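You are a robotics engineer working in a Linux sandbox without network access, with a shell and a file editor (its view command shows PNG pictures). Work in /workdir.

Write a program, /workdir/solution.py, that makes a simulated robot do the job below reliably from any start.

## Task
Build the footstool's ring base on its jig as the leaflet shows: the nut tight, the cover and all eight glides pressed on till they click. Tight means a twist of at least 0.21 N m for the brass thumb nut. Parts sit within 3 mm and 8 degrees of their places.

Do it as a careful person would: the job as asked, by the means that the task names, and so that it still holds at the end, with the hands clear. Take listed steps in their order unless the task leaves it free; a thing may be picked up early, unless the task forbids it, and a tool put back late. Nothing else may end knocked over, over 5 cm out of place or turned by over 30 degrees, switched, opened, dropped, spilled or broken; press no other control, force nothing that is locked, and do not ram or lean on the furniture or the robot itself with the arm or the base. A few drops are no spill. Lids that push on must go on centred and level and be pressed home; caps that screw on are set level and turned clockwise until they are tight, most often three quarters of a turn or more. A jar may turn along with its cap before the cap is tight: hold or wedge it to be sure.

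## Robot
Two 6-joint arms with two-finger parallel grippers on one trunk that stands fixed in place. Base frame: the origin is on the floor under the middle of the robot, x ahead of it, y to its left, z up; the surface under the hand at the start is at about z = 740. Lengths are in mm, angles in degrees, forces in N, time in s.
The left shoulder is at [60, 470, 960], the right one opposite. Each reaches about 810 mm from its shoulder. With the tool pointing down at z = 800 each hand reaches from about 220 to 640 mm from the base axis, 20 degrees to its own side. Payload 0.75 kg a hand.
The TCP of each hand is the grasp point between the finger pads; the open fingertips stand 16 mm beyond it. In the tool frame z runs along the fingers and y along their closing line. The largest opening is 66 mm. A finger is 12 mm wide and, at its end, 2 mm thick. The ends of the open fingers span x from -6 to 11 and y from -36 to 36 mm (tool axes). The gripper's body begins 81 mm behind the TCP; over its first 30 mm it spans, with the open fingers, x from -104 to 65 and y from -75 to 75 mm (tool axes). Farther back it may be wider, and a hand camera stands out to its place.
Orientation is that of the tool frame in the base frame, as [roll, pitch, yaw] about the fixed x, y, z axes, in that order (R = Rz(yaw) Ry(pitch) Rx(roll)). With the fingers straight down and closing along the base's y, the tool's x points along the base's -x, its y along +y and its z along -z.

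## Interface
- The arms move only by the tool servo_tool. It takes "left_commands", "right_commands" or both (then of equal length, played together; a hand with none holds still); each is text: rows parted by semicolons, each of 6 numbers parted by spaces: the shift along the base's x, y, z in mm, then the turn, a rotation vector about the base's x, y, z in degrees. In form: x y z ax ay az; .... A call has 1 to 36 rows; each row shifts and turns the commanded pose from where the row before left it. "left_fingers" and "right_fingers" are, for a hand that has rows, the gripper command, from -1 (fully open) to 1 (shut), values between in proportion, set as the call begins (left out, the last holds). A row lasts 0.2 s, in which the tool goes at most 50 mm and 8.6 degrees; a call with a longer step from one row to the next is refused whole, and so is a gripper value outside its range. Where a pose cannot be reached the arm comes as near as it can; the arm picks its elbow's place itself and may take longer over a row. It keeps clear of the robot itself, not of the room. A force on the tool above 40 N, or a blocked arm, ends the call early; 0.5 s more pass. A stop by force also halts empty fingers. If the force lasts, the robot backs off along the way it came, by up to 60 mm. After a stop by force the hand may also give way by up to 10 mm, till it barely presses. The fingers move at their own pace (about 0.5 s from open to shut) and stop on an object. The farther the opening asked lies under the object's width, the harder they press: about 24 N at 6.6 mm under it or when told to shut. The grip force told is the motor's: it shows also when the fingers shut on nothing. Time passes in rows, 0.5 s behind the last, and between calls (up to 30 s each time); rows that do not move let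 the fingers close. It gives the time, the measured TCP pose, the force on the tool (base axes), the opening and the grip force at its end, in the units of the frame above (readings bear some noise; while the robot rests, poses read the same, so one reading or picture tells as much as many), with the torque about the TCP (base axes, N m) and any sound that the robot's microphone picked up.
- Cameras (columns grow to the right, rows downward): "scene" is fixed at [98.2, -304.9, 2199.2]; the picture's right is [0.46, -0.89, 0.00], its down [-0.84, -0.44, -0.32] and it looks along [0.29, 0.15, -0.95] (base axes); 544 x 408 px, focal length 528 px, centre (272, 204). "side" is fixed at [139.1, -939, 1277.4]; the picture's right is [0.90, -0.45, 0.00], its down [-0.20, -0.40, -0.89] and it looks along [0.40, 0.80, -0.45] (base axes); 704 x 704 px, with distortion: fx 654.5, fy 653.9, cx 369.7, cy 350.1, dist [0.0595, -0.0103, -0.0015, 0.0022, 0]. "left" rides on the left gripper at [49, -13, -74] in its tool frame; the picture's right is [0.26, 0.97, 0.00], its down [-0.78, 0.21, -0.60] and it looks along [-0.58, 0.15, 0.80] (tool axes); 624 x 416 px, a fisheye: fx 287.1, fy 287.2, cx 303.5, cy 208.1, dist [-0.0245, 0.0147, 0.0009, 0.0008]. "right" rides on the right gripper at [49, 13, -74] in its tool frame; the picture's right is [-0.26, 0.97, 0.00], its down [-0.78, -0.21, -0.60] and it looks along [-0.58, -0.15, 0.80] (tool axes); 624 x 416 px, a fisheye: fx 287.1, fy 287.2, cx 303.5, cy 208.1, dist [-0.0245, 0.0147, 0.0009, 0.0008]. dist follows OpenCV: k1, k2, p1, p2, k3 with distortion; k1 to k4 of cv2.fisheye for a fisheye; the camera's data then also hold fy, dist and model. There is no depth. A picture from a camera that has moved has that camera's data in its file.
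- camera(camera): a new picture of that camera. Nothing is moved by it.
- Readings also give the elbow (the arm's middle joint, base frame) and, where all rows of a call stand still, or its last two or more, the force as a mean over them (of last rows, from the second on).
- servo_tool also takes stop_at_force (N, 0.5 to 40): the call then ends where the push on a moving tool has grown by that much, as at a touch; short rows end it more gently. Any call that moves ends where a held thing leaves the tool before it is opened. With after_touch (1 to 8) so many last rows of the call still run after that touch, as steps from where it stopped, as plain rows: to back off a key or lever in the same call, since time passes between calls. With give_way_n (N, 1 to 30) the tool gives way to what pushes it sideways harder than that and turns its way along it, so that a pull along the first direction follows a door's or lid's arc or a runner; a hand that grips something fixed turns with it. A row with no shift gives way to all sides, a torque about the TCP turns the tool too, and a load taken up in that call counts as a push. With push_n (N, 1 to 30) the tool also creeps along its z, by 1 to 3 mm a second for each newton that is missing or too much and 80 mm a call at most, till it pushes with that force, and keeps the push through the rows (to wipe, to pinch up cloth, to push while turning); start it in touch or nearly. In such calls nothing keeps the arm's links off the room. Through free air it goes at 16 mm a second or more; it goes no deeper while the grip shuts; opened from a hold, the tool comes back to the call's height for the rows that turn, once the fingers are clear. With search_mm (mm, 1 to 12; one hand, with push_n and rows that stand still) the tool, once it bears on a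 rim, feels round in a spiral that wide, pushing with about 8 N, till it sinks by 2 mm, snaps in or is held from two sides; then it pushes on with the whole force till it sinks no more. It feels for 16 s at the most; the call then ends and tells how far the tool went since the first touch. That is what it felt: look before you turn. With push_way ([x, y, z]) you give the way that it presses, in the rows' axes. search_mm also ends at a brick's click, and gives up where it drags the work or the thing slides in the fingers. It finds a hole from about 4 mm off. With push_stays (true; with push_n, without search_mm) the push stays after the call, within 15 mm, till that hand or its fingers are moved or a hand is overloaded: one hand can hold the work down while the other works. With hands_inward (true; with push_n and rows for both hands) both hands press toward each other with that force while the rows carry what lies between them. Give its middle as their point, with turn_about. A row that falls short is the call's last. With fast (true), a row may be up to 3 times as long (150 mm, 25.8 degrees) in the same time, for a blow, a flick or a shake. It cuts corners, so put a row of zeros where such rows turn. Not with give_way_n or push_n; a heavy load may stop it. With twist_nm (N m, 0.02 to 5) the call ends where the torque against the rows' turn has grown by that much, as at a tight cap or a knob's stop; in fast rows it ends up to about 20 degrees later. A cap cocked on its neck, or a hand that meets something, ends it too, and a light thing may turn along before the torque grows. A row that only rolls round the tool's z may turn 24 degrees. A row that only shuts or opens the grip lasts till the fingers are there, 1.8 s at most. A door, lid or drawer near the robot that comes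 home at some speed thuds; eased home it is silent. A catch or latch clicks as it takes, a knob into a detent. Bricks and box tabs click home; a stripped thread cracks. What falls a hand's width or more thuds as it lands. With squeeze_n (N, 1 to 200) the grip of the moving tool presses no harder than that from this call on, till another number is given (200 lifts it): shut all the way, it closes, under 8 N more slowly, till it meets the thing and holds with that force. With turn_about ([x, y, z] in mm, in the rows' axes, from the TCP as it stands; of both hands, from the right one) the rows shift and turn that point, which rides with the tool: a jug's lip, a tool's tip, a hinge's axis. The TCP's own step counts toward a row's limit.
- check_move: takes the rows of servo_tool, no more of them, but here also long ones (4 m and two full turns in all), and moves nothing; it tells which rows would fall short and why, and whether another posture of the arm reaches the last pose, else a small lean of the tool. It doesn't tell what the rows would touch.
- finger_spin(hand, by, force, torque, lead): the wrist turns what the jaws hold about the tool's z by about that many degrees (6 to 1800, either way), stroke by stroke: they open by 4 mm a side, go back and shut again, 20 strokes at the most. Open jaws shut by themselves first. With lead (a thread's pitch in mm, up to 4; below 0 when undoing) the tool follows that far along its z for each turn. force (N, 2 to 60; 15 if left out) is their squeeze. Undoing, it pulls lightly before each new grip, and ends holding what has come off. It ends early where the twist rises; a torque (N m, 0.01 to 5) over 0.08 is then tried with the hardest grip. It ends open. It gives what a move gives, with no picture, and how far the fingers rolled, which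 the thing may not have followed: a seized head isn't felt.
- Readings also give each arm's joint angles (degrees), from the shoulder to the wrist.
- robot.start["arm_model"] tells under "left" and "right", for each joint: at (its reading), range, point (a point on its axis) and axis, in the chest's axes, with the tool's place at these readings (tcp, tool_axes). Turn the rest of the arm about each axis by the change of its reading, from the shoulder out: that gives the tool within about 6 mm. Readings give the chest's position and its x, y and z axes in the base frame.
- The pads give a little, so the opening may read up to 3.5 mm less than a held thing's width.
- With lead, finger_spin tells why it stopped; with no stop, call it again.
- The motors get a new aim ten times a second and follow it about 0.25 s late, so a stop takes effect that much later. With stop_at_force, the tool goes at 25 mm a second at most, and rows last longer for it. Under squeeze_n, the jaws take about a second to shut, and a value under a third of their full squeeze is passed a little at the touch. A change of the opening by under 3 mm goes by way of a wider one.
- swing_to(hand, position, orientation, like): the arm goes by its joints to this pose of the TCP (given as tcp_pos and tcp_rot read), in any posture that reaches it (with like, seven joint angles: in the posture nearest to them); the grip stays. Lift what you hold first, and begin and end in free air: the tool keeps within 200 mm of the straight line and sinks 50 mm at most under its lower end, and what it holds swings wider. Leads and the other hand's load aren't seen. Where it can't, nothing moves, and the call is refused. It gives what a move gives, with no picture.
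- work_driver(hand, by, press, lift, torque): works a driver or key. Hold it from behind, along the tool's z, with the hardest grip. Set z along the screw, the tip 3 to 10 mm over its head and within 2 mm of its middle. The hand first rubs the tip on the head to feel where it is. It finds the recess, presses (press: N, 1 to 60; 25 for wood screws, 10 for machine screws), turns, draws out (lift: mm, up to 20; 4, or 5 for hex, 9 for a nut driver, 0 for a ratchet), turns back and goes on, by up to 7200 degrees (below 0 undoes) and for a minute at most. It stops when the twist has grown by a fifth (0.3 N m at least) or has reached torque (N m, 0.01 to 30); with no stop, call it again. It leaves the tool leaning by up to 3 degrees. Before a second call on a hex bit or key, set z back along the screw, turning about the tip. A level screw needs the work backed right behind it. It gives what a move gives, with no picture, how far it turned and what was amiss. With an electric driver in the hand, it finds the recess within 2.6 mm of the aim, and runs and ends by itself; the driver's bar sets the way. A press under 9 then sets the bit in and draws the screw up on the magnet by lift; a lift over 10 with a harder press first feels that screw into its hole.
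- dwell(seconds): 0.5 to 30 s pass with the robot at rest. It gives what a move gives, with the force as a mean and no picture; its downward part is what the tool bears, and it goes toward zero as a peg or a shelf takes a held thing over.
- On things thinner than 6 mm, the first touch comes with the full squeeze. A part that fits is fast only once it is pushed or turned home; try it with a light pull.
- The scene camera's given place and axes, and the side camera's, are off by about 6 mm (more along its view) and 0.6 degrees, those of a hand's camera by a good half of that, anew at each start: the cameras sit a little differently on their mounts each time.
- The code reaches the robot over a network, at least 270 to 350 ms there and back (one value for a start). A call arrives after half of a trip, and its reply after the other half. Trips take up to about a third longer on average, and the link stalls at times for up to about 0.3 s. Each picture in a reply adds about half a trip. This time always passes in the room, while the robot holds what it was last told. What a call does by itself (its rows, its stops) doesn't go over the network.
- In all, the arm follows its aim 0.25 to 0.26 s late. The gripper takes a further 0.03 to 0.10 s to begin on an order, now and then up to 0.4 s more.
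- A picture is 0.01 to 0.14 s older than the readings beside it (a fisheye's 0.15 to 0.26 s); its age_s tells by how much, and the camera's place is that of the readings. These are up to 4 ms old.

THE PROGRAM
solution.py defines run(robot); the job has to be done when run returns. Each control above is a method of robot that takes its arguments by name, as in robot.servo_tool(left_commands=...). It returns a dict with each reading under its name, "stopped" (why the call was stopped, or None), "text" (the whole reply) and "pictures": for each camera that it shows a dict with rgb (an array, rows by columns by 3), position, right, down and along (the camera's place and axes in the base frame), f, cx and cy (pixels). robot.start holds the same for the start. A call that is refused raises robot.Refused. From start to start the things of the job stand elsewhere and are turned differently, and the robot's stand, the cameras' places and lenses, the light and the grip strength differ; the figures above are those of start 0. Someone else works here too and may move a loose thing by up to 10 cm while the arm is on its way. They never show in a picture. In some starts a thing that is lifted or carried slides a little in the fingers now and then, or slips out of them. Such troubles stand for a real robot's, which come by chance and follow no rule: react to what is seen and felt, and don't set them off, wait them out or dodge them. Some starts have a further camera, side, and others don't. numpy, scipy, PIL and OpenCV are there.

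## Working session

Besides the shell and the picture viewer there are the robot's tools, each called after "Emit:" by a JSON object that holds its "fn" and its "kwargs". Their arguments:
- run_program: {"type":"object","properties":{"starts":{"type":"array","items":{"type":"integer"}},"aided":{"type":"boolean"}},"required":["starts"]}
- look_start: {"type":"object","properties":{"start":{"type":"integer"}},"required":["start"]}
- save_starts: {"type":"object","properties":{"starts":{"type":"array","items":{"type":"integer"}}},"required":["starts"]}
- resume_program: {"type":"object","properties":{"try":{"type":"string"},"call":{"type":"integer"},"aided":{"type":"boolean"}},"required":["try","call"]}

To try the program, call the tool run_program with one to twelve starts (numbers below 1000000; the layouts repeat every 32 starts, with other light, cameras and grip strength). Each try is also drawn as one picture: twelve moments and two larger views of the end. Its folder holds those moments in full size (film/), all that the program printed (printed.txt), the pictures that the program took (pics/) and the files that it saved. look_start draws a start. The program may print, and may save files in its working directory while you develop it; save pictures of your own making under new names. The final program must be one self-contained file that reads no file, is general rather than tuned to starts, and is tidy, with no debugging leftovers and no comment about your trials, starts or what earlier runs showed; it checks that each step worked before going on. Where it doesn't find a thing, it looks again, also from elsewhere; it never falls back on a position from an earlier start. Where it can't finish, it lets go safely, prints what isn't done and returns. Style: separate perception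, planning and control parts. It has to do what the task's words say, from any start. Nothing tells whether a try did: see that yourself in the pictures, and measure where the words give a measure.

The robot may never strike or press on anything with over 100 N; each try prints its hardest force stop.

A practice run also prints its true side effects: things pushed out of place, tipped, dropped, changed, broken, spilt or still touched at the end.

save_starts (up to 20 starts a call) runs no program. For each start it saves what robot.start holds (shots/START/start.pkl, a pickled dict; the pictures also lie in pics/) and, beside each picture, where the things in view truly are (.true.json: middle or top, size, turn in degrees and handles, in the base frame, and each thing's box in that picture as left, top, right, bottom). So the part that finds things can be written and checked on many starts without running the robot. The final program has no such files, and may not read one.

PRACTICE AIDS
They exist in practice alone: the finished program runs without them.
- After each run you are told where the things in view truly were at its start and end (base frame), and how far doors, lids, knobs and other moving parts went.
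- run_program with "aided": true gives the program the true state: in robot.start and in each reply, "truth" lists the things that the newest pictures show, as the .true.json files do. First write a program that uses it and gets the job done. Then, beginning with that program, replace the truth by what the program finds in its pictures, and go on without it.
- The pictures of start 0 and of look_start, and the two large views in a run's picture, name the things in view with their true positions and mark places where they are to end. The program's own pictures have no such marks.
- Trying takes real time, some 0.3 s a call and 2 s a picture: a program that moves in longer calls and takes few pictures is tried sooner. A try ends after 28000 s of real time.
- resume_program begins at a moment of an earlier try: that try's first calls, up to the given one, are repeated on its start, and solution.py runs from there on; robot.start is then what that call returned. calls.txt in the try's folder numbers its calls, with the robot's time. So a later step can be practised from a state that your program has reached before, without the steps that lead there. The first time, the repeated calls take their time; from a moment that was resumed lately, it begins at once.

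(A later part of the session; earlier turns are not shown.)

```bash
cd /workdir && ls && wc -l src/*.py && cat src/n_eyes.py
```

```text
__pycache__
ba.py
build.py
cal.py
cfg.txt
core.py
d_exp.py
d_survey.py
d_trace.py
det.py
devlib.py
drops.py
dv.py
ed.py
fa.py
fc.py
fc2.py
fing.py
ins.py
jl.py
log.pkl
mont.py
mt.py
o1
o1.txt
o2
o2.txt
ortho.py
pics
plan.py
pr.sh
runs
sf.py
shots
sim.py
solution.py
sp.py
src
start0
t.py
t2.py
tr.py
trace.txt
tt.sh
v
vis.py
x1.py
xlib.py
   225 src/a_geometry.py
   188 src/b_shapes.py
    80 src/c_linkage.py
   239 src/d_picture.py
   130 src/e_calibration.py
   290 src/f_parts.py
    79 src/g_bench.py
   154 src/h_clearance.py
    46 src/i_views.py
   406 src/j_grasps.py
   117 src/k_seats.py
   242 src/m_arm.py
   191 src/n_eyes.py
   263 src/o_hands.py
   213 src/p_job.py
  2863 total
# ======================================================================================
# Control: looking
# ======================================================================================

class Eyes:
    """Takes the pictures from which the picture of the bench is kept up to date."""

    def __init__(self, robot, arms):
        self.robot, self.arms, self.mounts = robot, arms, None
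        self.random = np.random.default_rng(0)  # so that a second look differs from the first

    @property
    def bench(self):
        return self.arms.bench

    def picture(self, camera):
        return Picture(self.robot.camera(camera=camera)["pictures"][camera])

    def shot(self, arm):
        return Shot(arm.side, arm.q, arm.width, self.picture(arm.side))

    def developed(self, shot):
        return shot.develop(self.mounts[shot.side], self.arms.linkages[shot.side])

    def look(self, arm):
        return self.bench.add_colours(self.developed(self.shot(arm)))

    def survey(self, views, shift=(0, 0, 0)):
        """Shots of the whole bench, each arm taking its own side."""
        shots = []
        for arm, (ahead, aside, *view) in itertools.product(self.arms, views):
            point = self.bench.home[:3, 3] + vec(ahead, -aside * arm.linkage.sign, 10) + shift
            joints = view_joints(arm.linkage, point, *view)
            if joints is not None:
                self.arms.travel(arm, joints)
                shots.append(self.shot(arm))
        return shots

    def get_bearings(self):
        """Finds the jig, learns the arms' errors from it, and finds the fixtures and parts."""
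        fixed = [name for name in ("scene", "side") if name in self.robot.start["pictures"]]
        for cameras in (fixed[:1], fixed, fixed + ["left", "right"]):
            self.arms.park(*self.arms)
            self.arms.bench = Bench(find_jig([self.picture(camera) for camera in cameras]))
            shots = self.survey(SURVEY)
            by_side = {arm.side: [s for s in shots if s.side == arm.side] for arm in self.arms}
            if not all(by_side.values()):
                continue
            self.mounts = {side: find_mount(some) for side, some in by_side.items()}
            calibration = Calibration(self.mounts, self.bench.home)
            if calibration.learn(shots):
                break
        else:
            raise Trouble("the jig wasn't found")
        for arm in self.arms:
            arm.linkage = calibration.linkages[arm.side]
        self.arms.bench = Bench(calibration.jig)
        self.bench.take_stock([self.developed(shot) for shot in shots])

    def search_bench(self, turn):
        """Seeks all loose parts afresh; each turn looks from slightly different places."""
        shots = self.survey(SURVEY, 35 * level(137 * turn))
        self.bench.take_stock([self.developed(shot) for shot in shots])

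    def look_round(self, point, distance, count, *without):
        """Pictures of a point from several sides."""
        arm, pictures = self.arms.nearest(point), []
        obstacles = Obstacles(self.bench.things(*without))
        for joints in views_of(arm.linkage, point, distance, count, obstacles, self.random):
            self.arms.travel(arm, joints)
            pictures.append(self.look(arm))
        return pictures

    def inspect(self, part):
        """Tells from nearby how a loose part lies, or seeks it round about if it has gone."""
        others = self.bench.things(part)
        distance = 170 + part.shape.extent
        if part.middle[2] < TABLE + PIN_TOP + 15:
            pictures = self.look_round(part.middle, distance, 3, part)
            found = identify(part, pictures, others) if pictures else Fit(part.frame)
            if is_convincing(part.shape, found, pictures, others, 0.5 - 0.03 * min(part.failures, 3)):
                part.frame, part.sure = on_floor(part.shape, found.frame, others), True
                return
        else:
            pictures = []
        self.bench.loose.remove(part)
        pictures += self.look_round(vec(*part.middle[:2], TABLE + 25), 340, 3)
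        for found in self.bench.find_parts(pictures, [part.shape]):
            found.failures = part.failures
        raise Trouble(f"a {part.shape.name} isn't where it was")

    def confirm(self, part, picture):
        """Corrects a part's pose from the hand that is about to take it."""
        others = self.bench.things(part)
        found = track(part, Doubt(pose(part.middle), 2, 2, 1, 2, 2, 2), [picture], others)
        seen = Thing(part.shape, found.frame)
        inverted = tilt_of(seen.frame) < 30 and seems_inverted(seen, [picture])
        least = 0.3 if part.shape is COVER or part.failures > 1 else 0.5  # the cover matches the wood
        if inverted or not is_convincing(part.shape, found, [picture], others, least):
            raise Trouble(f"a {part.shape.name} doesn't lie as it did")
        part.frame = on_floor(part.shape, found.frame, others)

    def check_boards(self, part, picture):
        """Corrects the poses of the jig and of the boards that are close to a part."""
        for board in self.bench.fixtures:
            if board.shape not in BOARDS or Obstacles([board]).distances(part.middle, 60) == 60:
                continue
            if board.shape is JIG:
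                self.check_jig(picture, part.middle)
                continue
            doubt = Doubt(pose(part.middle), 2, 2, 0.5, 0.2, 0.2, 0.7)
            found = track(board, doubt, [picture], self.bench.things(board))
            if found.share > 0.45:
                board.frame = found.frame

    def check_grasp(self, arm, picture):
        """Corrects how the part lies in the hand. Tells whether that could be seen."""
        part, pads = arm.load, arm.tool @ pose((PAD_MIDDLE, 0, FINGERTIP - 4))
        found = track(part, Doubt(pads, 2.5, 0.4, 2.5, 2, 5, 2), [picture], ())
        if found.merit < 1.3:
            guesses = Doubt(pads).poses(part.frame, lattice(x=(6, 6), ry=(20, 20)))
            if part.shape is LEG:
                chord = part.frame[:3, :3] @ LEG_CHORD
                guesses = [turning(chord * roll, pads[:3, 3]) @ guess
                           for roll in (0, -15, 15) for guess in guesses]
            fits = [track(Thing(part.shape, guess), Doubt(pads, 4, 0.6, 4, 6, 10, 6), [picture], ())
                    for guess in guesses]
            found = max([found] + fits, key=lambda one: one.merit + 0.1 * (one is found))
        if found.share > 0.42:
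            part.frame, arm.grasp = found.frame, inverse(found.frame) @ arm.tool
        return found.share > 0.42

    def check_jig(self, picture, near, shift=1.5):
        """Corrects the jig's pose as this picture sees it. Tells whether it was there."""
        jig = self.bench.jig
        self.bench.move_jig(pose((*jig.frame[:2, 3], TABLE), rot(UP * heading(jig.frame[:3, 0]))))
        doubt = Doubt(pose(near), shift, shift, 1.5, 0.3, 0.3, shift / 2)
        found = track(jig, doubt, [picture], self.bench.things(jig))
        if found.share > 0.45:
            self.bench.move_jig(found.frame)
        return found.share > 0.45

    def check_seat(self, seat, picture):
        """Corrects the poses of the jig, and of the hub if the seat is on its stud."""
        if not self.check_jig(picture, seat.frame[:3, 3]):
            self.find_jig_again()
            raise Trouble("the jig has moved")
        hub = seat.base
        if hub.shape is HUB:
            doubt = Doubt(seat.frame, 0.6, 0.6, 0.2, 0.1, 0.1, 0.5)
            hub.frame = fit(hub, doubt, [picture], self.bench.things(hub)).frame

    def find_jig_again(self):
        jig = self.bench.jig
        pictures = self.look_round(jig.frame[:3, 3] + UP * PIN_TOP, 300, 2)
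        yaws = heading(jig.frame[:3, 0]) + np.arange(-30, 31, 5)
        if pictures:
            self.bench.move_jig(search_table(JIG, jig.frame[:3, 3], pictures, 112, 7, yaws, 3))
        if not any([self.check_jig(picture, jig.middle, 4) for picture in pictures]):
            raise Trouble("the jig wasn't found")

    def sits_right(self, part, seat, picture):
        """Whether a part that was let go lies in its seat. Its pose is corrected either way."""
        self.check_seat(seat, picture)
        others = self.bench.things(part)
        doubt = Doubt(seat.frame @ pose(part.shape.middle), 1.5, 1.5, 1.5, 3, 2, 2)
        found = track(Thing(part.shape, seat.frame), doubt, [picture], others)
        part.frame = found.frame
        aside, above = misfit(part, seat)
        return (is_convincing(part.shape, found, [picture], others)
                and aside < 2.7 and above < 4 and tilt_of(found.frame) < 7)

    def review(self, part, seat):
        """Goes to see whether a part lies in a seat."""
        pictures = self.look_round(part.middle, 150 + part.shape.extent, 2, part)
        return any(self.sits_right(part, seat, picture) for picture in pictures)

    def displaced(self, parts):
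        """Those of some fitted parts that no longer lie where they were put."""
        pictures = self.look_round(apply(self.bench.jig.frame, UP * PIN_TOP), 260, 3)
        gone = []
        for part in parts:
            seat = Seat(self.bench.jig, inverse(self.bench.jig.frame) @ part.frame)
            views = best_pictures(pictures, part.middle, self.bench.things(part), 2)
            there = any(self.sits_right(part, seat, picture) for picture in views)
            part.frame = seat.frame
            if there or self.review(part, seat):
                part.frame = seat.frame
            else:
                gone.append(part)
        return gone
```

```bash
cd /workdir && cat src/d_picture.py src/f_parts.py
```

```text
# ======================================================================================
# Perception: pictures, and fitting shapes to their edges
# ======================================================================================

def sample(image, pixels, method=cv2.INTER_LINEAR):
    """The image's values at any array of pixel positions; zero outside of it."""
    flat = pixels.reshape(-1, 2).astype(np.float32)
    block = np.resize(flat, (len(flat) // 1024 + 1, 1024, 2))
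    values = cv2.remap(image, block, None, method).reshape((-1,) + image.shape[2:])
    return values[:len(flat)].reshape(pixels.shape[:-1] + image.shape[2:])


class Picture:
    """A picture with its lens and its camera's pose. `free` marks the usable pixels."""

    def __init__(self, data):
        self.rgb = data["rgb"]
        self.focal = vec(data["f"], data.get("fy", data["f"]))
        self.centre = vec(data["cx"], data["cy"])
        self.fisheye = data.get("model") == "fisheye"
        self.distortion = np.r_[data.get("dist", []), np.zeros(5)][:5]
        left, _, right = np.linalg.svd(np.transpose([data[k] for k in ("right", "down", "along")]))
        self.frame = pose(data["position"], left @ right)
        self.colours = cv2.GaussianBlur(self.rgb.astype(np.float32), (0, 0), 0.6)
        self.logs = np.log(self.colours + 20)
        height, width = self.rgb.shape[:2]
        self.free = np.zeros((height, width), np.uint8)
        self.free[3:-3, 3:-3] = 1
        if self.fisheye:
            rows, columns = np.ogrid[:height, :width]
            self.free[np.hypot(columns - width / 2, rows - height / 2) > 0.48 * width] = 0

    @property
    def eye(self):
        return self.frame[:3, 3]

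    def pixels(self, points):
        x, y, z = np.moveaxis((points - self.eye) @ self.frame[:3, :3], -1, 0)
        k = self.distortion
        if self.fisheye:
            across = np.hypot(x, y) + 1e-9
            angle = np.arctan2(across, z)
            s = angle * angle
            gain = angle * (1 + s * (k[0] + s * (k[1] + s * (k[2] + s * k[3])))) / across
            gain = np.where(angle < 1.6, gain, angle / across)
            return np.stack([x * gain, y * gain], -1) * self.focal + self.centre
        x, y = np.clip([x / np.maximum(z, 1), y / np.maximum(z, 1)], -1.2, 1.2)
        s = x * x + y * y
        gain = 1 + s * (k[0] + s * (k[1] + s * k[4])) + 2 * k[2] * y + 2 * k[3] * x
        return np.stack([x * gain + k[3] * s, y * gain + k[2] * s], -1) * self.focal + self.centre

    def shows(self, pixels):
        return sample(self.free, pixels, cv2.INTER_NEAREST) > 0

    def block(self, points, margin):
        """Marks the convex outline of these points as unusable."""
        corners = cv2.convexHull(self.pixels(points).astype(np.int32))
        cv2.fillConvexPoly(self.free, corners, 0)
        cv2.polylines(self.free, [corners], True, 0, 2 * margin + 1)

    @functools.lru_cache(maxsize=6)
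    def slopes(self, blur):
        """The steps of the log colours across edges, along the columns and along the rows."""
        soft = cv2.GaussianBlur(self.logs, (0, 0), blur) * np.float32(np.hypot(blur, 1) / 3.2)
        return [cv2.Sobel(soft, -1, *way) * self.free[..., None] for way in ((1, 0), (0, 1))]

    def covered(self, things, above=0):
        """The pixels that show those faces of the things that reach above a height."""
        mask = np.zeros_like(self.free)
        for thing in things:
            points, faces = apply(thing.frame, thing.shape.mesh.points), thing.shape.mesh.faces
            front = thing.shape.mesh.facing(apply(inverse(thing.frame), self.eye))
            faces = faces[front & (points[faces, 2].max(1) > above)]
            for corners in np.round(self.pixels(points)).astype(np.int32)[faces]:
                cv2.fillConvexPoly(mask, corners, 1)
        return cv2.dilate(mask, np.ones((5, 5)))


def hidden(points, eye, things):
    """Which points lie behind one of the things."""
    behind = np.zeros(len(points), bool)
    rays, distances = unit(points - eye), norm(points - eye)
    for thing in things:
        near = norm(np.cross(rays, thing.middle - eye)) < thing.shape.extent
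        if near.any():
            local = apply(inverse(thing.frame), eye), rays[near] @ thing.frame[:3, :3]
            behind[near] |= thing.shape.mesh.depth(*local) < distances[near] - 2.5
    return behind


class Outline:
    """Points on those edges of a thing that one picture should show."""

    def __init__(self, thing, picture, others=(), spacing=None):
        self.picture, mesh = picture, thing.shape.mesh
        eye = apply(inverse(thing.frame), picture.eye)
        size = thing.shape.extent / norm(eye - thing.shape.middle)
        spacing = spacing or np.clip(size / 14, 1.5 / picture.focal[0], 0.016)
        edges, shares, rim = mesh.outline(eye, spacing)
        a, b = mesh.points[mesh.edges[edges].T]
        points = a + (b - a) * shares[:, None]
        seen = picture.shows(picture.pixels(apply(thing.frame, points)))
        rays = points[seen] - eye
        seen[seen] = mesh.depth(eye, unit(rays)) > norm(rays) - 0.7
        seen[seen] = ~hidden(apply(thing.frame, points[seen]), picture.eye, others)
        edges, self.points, self.rim = edges[seen], points[seen], rim[seen]
        self.along = unit(b - a)[seen]
        outward = unit(np.cross(self.along, self.points - eye))
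        bulge = mesh.normals[mesh.edge_faces[edges]].sum(1)
        self.outward = np.where((outward * bulge).sum(1, keepdims=True) < 0, -outward, outward)
        self.tones = thing.shape.tones[mesh.edge_shell[edges]] * self.rim[:, None]
        self.toned = self.tones.any(1)

    def project(self, frames):
        """The points, their pixels and their outward normals, at one pose or many."""
        turns = np.swapaxes(frames[..., :3, :3], -1, -2)
        points = self.points @ turns + frames[..., None, :3, 3]
        pixels = self.picture.pixels(points)
        along = unit(self.picture.pixels(points + 0.1 * self.along @ turns) - pixels)
        outward = self.picture.pixels(points + 0.1 * self.outward @ turns) - pixels
        return points, pixels, unit(outward - along * (outward * along).sum(-1, keepdims=True))

    def evidence(self, frame, frames, blur):
        """How well the picture's edges bear out each of many poses that are like `frame`."""
        normals = self.project(frame)[2].astype(np.float32)
        across, down = self.picture.slopes(blur)
        scores = []
        for some in np.array_split(frames, len(frames) * len(self.points) // 200000 + 1):
            pixels = self.picture.pixels(apply_each(some, self.points))
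            step = sample(across, pixels) * normals[:, :1] + sample(down, pixels) * normals[:, 1:]
            size = np.sqrt(np.einsum("nmc,nmc->nm", step, step) / 3)
            toned = np.maximum(np.einsum("nmc,mc->nm", step, self.tones), 0)
            plain = np.where(self.toned, 0.4, np.where(self.rim, 1, 0.6)) * size / (size + 0.15)
            scores.append(np.maximum(toned / (toned + 0.15), plain).sum(1))
        return np.concatenate(scores)

    def measure(self, frame, reach):
        """Seeks the edge within `reach` pixels of each point.

        Returns the points, how their pixels move outward for a shift, the edges' offsets,
        and how clear these edges are."""
        picture = self.picture
        points, pixels, normals = self.project(frame)
        places = np.arange(-reach - 1, reach + 1.01, 0.5)
        line = pixels[:, None] + places[:, None] * normals[:, None]
        colours = sample(picture.colours, line, cv2.INTER_CUBIC)
        steps = (colours[:, 2:] - colours[:, :-2]) / (colours.mean(1, keepdims=True) + 20)
        toned = np.einsum("nmc,nc->nm", steps, self.tones)
        usable = picture.shows(line)
        usable = usable[:, 2:] & usable[:, :-2]
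        strength = norm(steps) / 1.7 * np.where(toned < 0, 0.35, 1) * usable
        before, here, after = strength[:, :-2], strength[:, 1:-1], strength[:, 2:]
        peaks = (here > before) & (here >= after) & usable[:, :-2] & usable[:, 2:]
        places = places[2:-2]
        best = (np.sqrt(here) * peaks * np.exp(-0.5 * (places / reach) ** 2)).argmax(1)
        before, here, after, found = (a[np.arange(len(best)), best]
                                      for a in (before, here, after, peaks))
        bend = np.minimum(before - 2 * here + after, -1e-9)
        offsets = places[best] + 0.25 * np.clip((before - after) / bend, -1, 1)
        gains = [((picture.pixels(points + 0.01 * axis) - pixels) * normals).sum(1) / 0.01
                 for axis in np.eye(3)]
        return points, np.transpose(gains), offsets, np.clip((here - 0.015) / 0.045, 0, 1) * found


class Doubt:
    """How far a pose may be off: by `spread` mm and degrees, along and about a frame's axes."""

    def __init__(self, about, *spread):
        self.about, self.spread = about, np.array(spread, float)

    def poses(self, frame, steps):
        """The frame after each of these steps."""
        moves = np.tile(np.eye(4), (len(steps), 1, 1))
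        moves[:, :3, 3] = steps[:, :3]
        moves[:, :3, :3] = Rotation.from_rotvec(steps[:, 3:], degrees=True).as_matrix()
        return self.about @ moves @ inverse(self.about) @ frame


def lattice(**ranges):
    """All steps made of x, y, z, rx, ry and rz, each given as (farthest, spacing)."""
    axes = []
    for name in ("x", "y", "z", "rx", "ry", "rz"):
        farthest, spacing = ranges.get(name, (0, 1))
        count = int(farthest / spacing + 1e-6)
        axes.append(np.arange(-count, count + 1.0) * spacing)
    return np.stack(np.meshgrid(*axes), -1).reshape(-1, 6)


def search(thing, frames, pictures, blur, others=(), spacing=None):
    """The one of many poses of a thing that the pictures bear out best, and its score."""
    outlines = [Outline(thing, picture, others, spacing) for picture in pictures]
    scores = sum(o.evidence(thing.frame, frames, blur) for o in outlines if len(o.points))
    count = sum(len(o.points) for o in outlines)
    return frames[np.argmax(scores)], np.max(scores) / (count + 10)


@dataclass
class Fit:
    frame: np.ndarray
    share: float = 0  # of the rim that should show, how much was found in its place
    detail: float = 0  # the same for rim and creases together
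    count: int = 0  # points of the rim that should show
    information: np.ndarray = None  # on a step in the axes of the doubt

    @property
    def merit(self):
        return self.share + self.detail


def fit(thing, doubt, pictures, others=(), reaches=(4, 3, 2, 2, 1.5), start=None):
    """Moves a thing, within the doubt on its pose, till its edges lie on those in the pictures."""
    frame = thing.frame if start is None else start
    into = inverse(doubt.about)
    step = step_between(np.eye(4), into @ frame @ inverse(thing.frame) @ doubt.about)
    outlined, prior = None, np.diag(1 / doubt.spread ** 2)
    for reach in reaches:
        if outlined is None or norm(step_between(outlined, frame)) > 1.5:
            outlines = [Outline(Thing(thing.shape, frame), picture, others) for picture in pictures]
            outlines, outlined = [o for o in outlines if o.rim.sum() > 4], frame
            if not outlines:
                return Fit(frame)
        points, gains, offsets, clear = map(
            np.concatenate, zip(*[o.measure(frame, reach) for o in outlines]))
        gains = gains @ doubt.about[:3, :3]
        rows = np.c_[gains, np.radians(np.cross(apply(into, points) - step[:3], gains))]
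        noise = max(reach / 5, 0.4)
        weights = 0.3 * clear / (noise ** 2 + offsets ** 2)
        weighted = rows.T * weights
        rim = np.concatenate([o.rim for o in outlines])
        swell = weights * rim  # blur may shift the whole rim in or out by a part of a pixel
        weighted -= np.outer(rows.T @ swell, swell) / (swell.sum() + 1 / 0.35 ** 2)
        information = weighted @ rows
        change = np.linalg.solve(information + prior, weighted @ offsets - prior @ step)
        step = np.r_[step[:3] + change[:3], turn_of(rot(change[3:]) @ rot(step[3:]))]
        frame = doubt.poses(thing.frame, step[None])[0]
    hits = np.minimum(2 * clear, 1) * np.exp(-0.5 * ((offsets - rows @ change) / 0.7) ** 2)
    return Fit(frame, hits[rim].mean(), hits.mean(), rim.sum(), information)


# ======================================================================================
# Perception: finding the parts
# ======================================================================================

COLOURS = {HUB: 0, LEG: 0, GLIDE: 1, NUT: 2}


def ramp(values, low, high):
    return np.clip((values - low) / (high - low), 0, 1)


def colour_maps(picture, white):
    """How brown, how blue and how brassy each pixel is, if the bench has the colour `white`."""
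    red, green, blue = np.moveaxis(cv2.GaussianBlur(picture.logs, (0, 0), 0.8) - white, -1, 0)
    warmth = red - blue
    tinge = green - (red + blue) / 2 - 0.13 * warmth
    return np.dstack([ramp(-tinge, 0.025, 0.055) * ramp(warmth, 0, 0.07) * ramp(-green, 0, 0.2)
                      * ramp(-warmth, -0.6, -0.45),
                      ramp(-warmth, 0.05, 0.11) * ramp(-red, 0.08, 0.18),
                      ramp(tinge, 0.05, 0.1) * ramp(warmth, 0.3, 0.6)]).astype(np.float32)


def best_pictures(pictures, point, others, count):
    """The pictures that show a point from nearest by."""
    around = point + np.array([15 * level(angle) for angle in range(0, 360, 90)])
    rated = []
    for picture in pictures:
        if picture.shows(picture.pixels(around)).sum() > 1:
            clear = picture.shows(picture.pixels(around)) & ~hidden(around, picture.eye, others)
            rated.append((norm(picture.eye - point) * (2 - clear.mean()), picture))
    return [picture for _, picture in sorted(rated, key=lambda pair: pair[0])[:count]]


def seems_inverted(thing, pictures):
    """Whether a part lies the other way up. A cap tells by its dark hole; a washer is upright."""
    shape = thing.shape
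    if shape not in CAPS:
        return shape in (DISC, NUT) and thing.frame[2, 2] < 0
    doubts = -0.03 * thing.frame[2, 2]
    circle = np.array([level(angle) for angle in range(0, 360, 45)])
    rim = 7.5 if shape is GLIDE else 19.5
    for picture in pictures:
        rise = unit(picture.eye - thing.middle) @ thing.frame[:3, 2]
        points = np.array([1.2 * circle, rim * circle]) + UP * shape.height * (rise > 0)
        pixels = picture.pixels(apply(thing.frame, points))
        if abs(rise) > 0.25 and picture.shows(pixels).mean(1).min() > 0.6:
            middle, around = np.median(sample(picture.logs, pixels).mean(-1), 1)
            doubts += rise * np.clip(around - middle - 0.13, -0.15, 0.3)
    return doubts > 0


def is_convincing(shape, found, pictures, others, least=0.5):
    """Whether a fit lies on clear edges, with the part's own colour within them."""
    if found.share < least or found.count < 12 or sinkage(shape, found.frame, others) > 8:
        return False
    if shape not in COLOURS:
        return True
    colours = []
    for picture in pictures:
        outline = Outline(Thing(shape, found.frame), picture, others)
        inside = apply(found.frame, (outline.points - 3 * outline.outward)[outline.rim])
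        pixels = picture.pixels(inside)
        glare = sample(picture.rgb, pixels)[:, :2].min(1) > 248
        colours.extend(np.maximum(sample(picture.maps, pixels)[:, COLOURS[shape]], 0.5 * glare))
    return found.share + np.mean(colours) > least + 0.22


def sinkage(shape, frame, others):
    """How deep a part in this pose would sink into what it stands on."""
    points = apply(frame, shape.mesh.points)
    return max(np.percentile(floor_under(points, others) - points[:, 2], 90), 0)


def on_floor(shape, frame, others):
    return shifted(frame, UP * sinkage(shape, frame, others))


def refit(thing, pictures, others, shift, turn, reaches=(5, 4, 3, 2, 2, 1.5)):
    doubt = Doubt(pose(thing.middle), *np.repeat([shift, turn], 3))
    return fit(thing, doubt, pictures, others, reaches)


def home_in(thing, doubt, pictures, others):
    """A random search that narrows in on the pose where a thing's edges and colour show best."""
    outlines = [o for o in (Outline(thing, p, others) for p in pictures) if o.rim.sum() > 4]
    if not outlines:
        return thing.frame
    random = np.random.default_rng(0)
    elite = random.normal(size=(40, 6)) * doubt.spread
    for count, softness in ((400, 500), (200, 500), (120, 0), (120, 0)):
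        steps = random.multivariate_normal(elite.mean(0), np.cov(elite.T), count)
        frames, scores = doubt.poses(thing.frame, steps), 0
        for outline in outlines:
            picture = outline.picture
            blur = round(float(np.clip(softness / norm(picture.eye - thing.middle), 1, 3)))
            scores = scores + outline.evidence(thing.frame, frames, blur)
            if thing.shape in COLOURS:
                inside = (outline.points - 3 * outline.outward)[outline.rim][::3]
                colours = sample(picture.maps, picture.pixels(apply_each(frames, inside)))
                scores = scores + colours[..., COLOURS[thing.shape]].sum(1)
        elite = steps[np.argsort(-scores)[:20]]
    return frames[scores.argmax()]


def track(thing, doubt, pictures, others):
    """The fit of a thing that is about where it is thought to be."""
    starts = thing.frame, home_in(thing, doubt, pictures, others)
    fits = [fit(thing, doubt, pictures, others, (9, 6, 4, 3, 2, 2, 1.5), start) for start in starts]
    return max(fits, key=lambda found: found.merit)


def best_fit(guesses, pictures, others):
    """Fits a part from each of several guesses, and goes on with those that fit best."""
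    shape = guesses[0].shape

    def merit(found):
        return found.merit - 0.04 * max(sinkage(shape, found.frame, others) - 2, 0)

    turns = {LEG: (15, 6, 5), HUB: (8, 8, 8)}.get(shape, (12, 12, 1))
    starts = [guess.frame for guess in guesses[:2]]
    for guess in guesses:
        doubt = Doubt(guess.frame @ pose(shape.middle), 5, 5, 5, *turns)
        starts.append(home_in(guess, doubt, pictures[:3], others))
    fits = [refit(Thing(shape, frame), pictures[:3], others, 4, 15, (7, 5, 4, 3, 2))
            for frame in starts]
    fits = [refit(Thing(shape, found.frame), pictures, others, 4, 15, (4, 3, 3, 2, 2, 1.5, 1.5))
            for found in sorted(fits, key=merit)[-3:]]
    return max(fits, key=merit)


def attitudes(tilts, spins=(0,), ways=8):
    """Rotations by each spin about z, then by each tilt, then to face several ways."""
    return [rot(UP * yaw) @ rot(EY * tilt) @ rot(UP * spin) for tilt in tilts for spin in spins
            for yaw in np.arange(ways if tilt % 180 else 1) * 360 / ways]


def identify(guess, pictures, others):
    """The fit of a part whose middle, and for a leg whose line, is roughly known."""
    shape = guess.shape
    if shape is LEG:
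        found = Fit(guess.frame)
        for rolls in (range(0, 360, 60), (0, -35, 35)):
            rolled = [Thing(LEG, found.frame @ turning(LEG_CHORD * roll, LEG.middle))
                      for roll in rolls]
            found = best_fit([way for leg in rolled for way in (leg, leg.turned_over())],
                             pictures, others)
        return found
    if shape is HUB:
        rounds = (attitudes((0, 10), range(0, 90, 18), 4),
                  attitudes((84,), ways=16) + attitudes((130,), (0, 30, 60), 12),
                  attitudes((30, 60, 105), (0, 45), 12))
    else:
        rounds = attitudes((0, 25), ways=4), attitudes((25, 55, 90, 180))
    found = Fit(guess.frame)
    for turns in rounds:
        if found.merit < (1.1 if shape is HUB else 1.5):
            guesses = [guess] + [centred(shape, guess.middle, turn) for turn in turns]
            found = max(found, best_fit(guesses, pictures, others), key=lambda found: found.merit)
    thing = Thing(shape, found.frame)
    if seems_inverted(thing, pictures):
        found = refit(thing.turned_over(), pictures, others, 2, 4, (2, 1.5))
    return found


class Finder:
    """Seeks parts in a set of pictures, laid over each other as seen from above."""

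    CELL, CREDIBLE = 2.5, 0.7
    LAYERS = np.r_[6:60:7.0, 64:110:10]

    def __init__(self, pictures, bench):
        self.pictures, self.fixed = pictures, bench.fixtures + bench.fitted
        x, y = np.mgrid[-230:440:self.CELL, -560:640:self.CELL]
        self.ground = apply(bench.home, np.dstack([x, y, 0 * x])).astype(np.float32)
        self.open = bench.margin(self.ground) > -12
        self.votes = np.zeros((len(self.LAYERS), *x.shape, 3), np.float32)
        self.rounds = np.zeros((2, *x.shape), np.float32)
        weights, round_weights = np.zeros_like(self.votes[..., :1]), np.zeros_like(self.rounds)
        for picture in pictures:
            nearness = (300 / np.maximum(norm(self.ground - picture.eye), 300)) ** 5
            cells = nearness > 0.06
            tall = picture.covered([t for t in self.fixed if t.shape is not RACK], TABLE + 28)
            usable = picture.free & ~tall
            maps = np.dstack([picture.maps * usable[..., None], usable])
            for k, height in enumerate(self.LAYERS):
                seen = sample(maps, picture.pixels(self.ground[cells] + UP * height))
                self.votes[k][cells] += seen[:, :3] * nearness[cells, None]
                weights[k][cells] += seen[:, 3:] * nearness[cells, None]
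            for k, (radius, height) in enumerate(((DISC.radius, 17), (COVER.radius - 1, 22))):
                score, share = self.roundness(picture, usable, radius, height)
                self.rounds[k] += score * nearness
                round_weights[k] += share * nearness
        self.votes /= weights + 0.03
        self.rounds /= round_weights + 0.15

    def roundness(self, picture, usable, radius, height):
        """How well a level circle round each cell lies on edges, and how much of it shows."""
        pixels = picture.pixels(self.ground + UP * height)
        view = sample(cv2.GaussianBlur(picture.logs, (0, 0), 0.8), pixels)
        shown = cv2.erode(sample(usable, pixels, cv2.INTER_NEAREST), None).astype(np.float32)
        a, b = cv2.Sobel(view, -1, 0, 1), cv2.Sobel(view, -1, 1, 0)
        scale = shown / ((a * a + b * b).sum(-1) + 0.15)
        u, v = np.mgrid[-15:16, -15:16] * self.CELL
        band = np.exp(-0.5 * ((np.hypot(u, v) - radius) / 1.8) ** 2)
        band, doubled = band / band.sum(), 2 * np.arctan2(v, u)
        score = (cv2.filter2D((a * a - b * b).sum(-1) * scale, -1, band * np.cos(doubled))
                 + cv2.filter2D(2 * (a * b).sum(-1) * scale, -1, band * np.sin(doubled)))
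        return cv2.dilate(score, None), cv2.filter2D(shown, -1, band)

    def close(self, points, radius):
        """Takes the cells around some points out of the search."""
        for point in np.atleast_2d(points):
            self.open &= norm(self.ground[..., :2] - point[:2].astype(np.float32)) > radius

    def take_out(self, thing):
        if thing.shape is LEG:
            spine = [(x, 0, leg_height(x)) for x in range(0, 126, 12)]
            self.close(apply(thing.frame, spine), 17)
        else:
            self.close(thing.middle, thing.shape.extent + 3)

    def guess_round(self, shape):
        if shape in (DISC, COVER):
            score = self.rounds[int(shape is COVER)] * 2
        else:
            layers = self.votes[:6 if shape is HUB else 4, ..., COLOURS[shape]]
            seen = np.sort(layers, 0)[len(layers) // 2:].mean(0) * self.open
            inner, outer = (cv2.GaussianBlur(seen, (0, 0), size * shape.radius / self.CELL)
                            for size in (0.6, 1.8))
            score = 1.6 * (inner - outer)
        cell = np.unravel_index((score * self.open).argmax(), score.shape)
        middle = self.ground[cell] + UP * (7 + shape.height / 2)
        return centred(shape, middle), score[cell] * self.open[cell]

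    def guess_leg(self):
        brown = self.votes[..., 0] ** 2 * self.open
        u, v = np.mgrid[-36:37, -36:37] * self.CELL
        best = (-1, None, None)
        for angle in range(0, 180, 5):
            along, across = u * cosd(angle) + v * sind(angle), v * cosd(angle) - u * sind(angle)
            bar = np.exp(-0.5 * (across / 6) ** 2) * ramp(-np.abs(along), -80, -64)
            score = cv2.filter2D(brown.max(0), -1, bar / bar.sum())
            if score.max() > best[0]:
                best = score.max(), np.unravel_index(score.argmax(), score.shape), angle
        score, cell, angle = best
        ends = []
        for way in (-55, 55):
            end = cell + level(angle)[:2] * way / self.CELL
            i, j = np.clip(end.round().astype(int), 5, np.array(self.open.shape) - 6)
            column = brown[:, i - 5:i + 6, j - 5:j + 6].sum((1, 2)) ** 4 + 1e-9
            ends.append(self.ground[i, j] + UP * (column @ self.LAYERS) / column.sum())
        way = ends[1] - ends[0]
        flat = rot(UP * heading(way))
        turn = rot(turn_onto(flat @ LEG_CHORD, way)) @ flat
        return centred(LEG, np.mean(ends, 0), turn), 1.4 * score

    def candidate(self, shape, others):
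        """The likeliest part of a shape in the cells still open, and how credible it is."""
        guess, score = self.guess_leg() if shape is LEG else self.guess_round(shape)
        if score < 0.25:
            return 0, guess
        pictures = best_pictures(self.pictures, guess.middle, others, 5)
        found = identify(guess, pictures, others)
        credit = found.share + 0.3 * min(score, 1)
        if shape not in COLOURS:
            credit -= 0.13 + 0.03 * max(sinkage(shape, found.frame, others) - 3, 0)
            credit -= 0.6 * ramp(-found.count / max(len(pictures), 1), -45, 0)
        part = Thing(shape, on_floor(shape, found.frame, others), found.merit > 1.45)
        self.take_out(part if credit > self.CREDIBLE else guess)
        return credit, part

    def find(self, wanted, known):
        """Up to the wanted number of parts of each shape, besides those that are known."""
        found, cells = [], self.open
        for shape in (HUB, GLIDE, NUT, LEG, DISC, COVER):
            self.open = cells.copy()
            for thing in known + found:
                self.take_out(thing)
            lacking, doubtful = wanted.get(shape, 0), []
            while lacking > 0 and len(doubtful) < (4 if shape in COLOURS else 7):
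                credit, part = self.candidate(shape, self.fixed + known + found)
                if credit > self.CREDIBLE:
                    found.append(part)
                    lacking -= 1
                else:
                    doubtful.append((credit, part))
            if lacking > 0:
                credit, part = max(doubtful, key=lambda pair: pair[0])
                found += [Thing(shape, part.frame)] if credit > self.CREDIBLE - 0.1 else []
        return found
```

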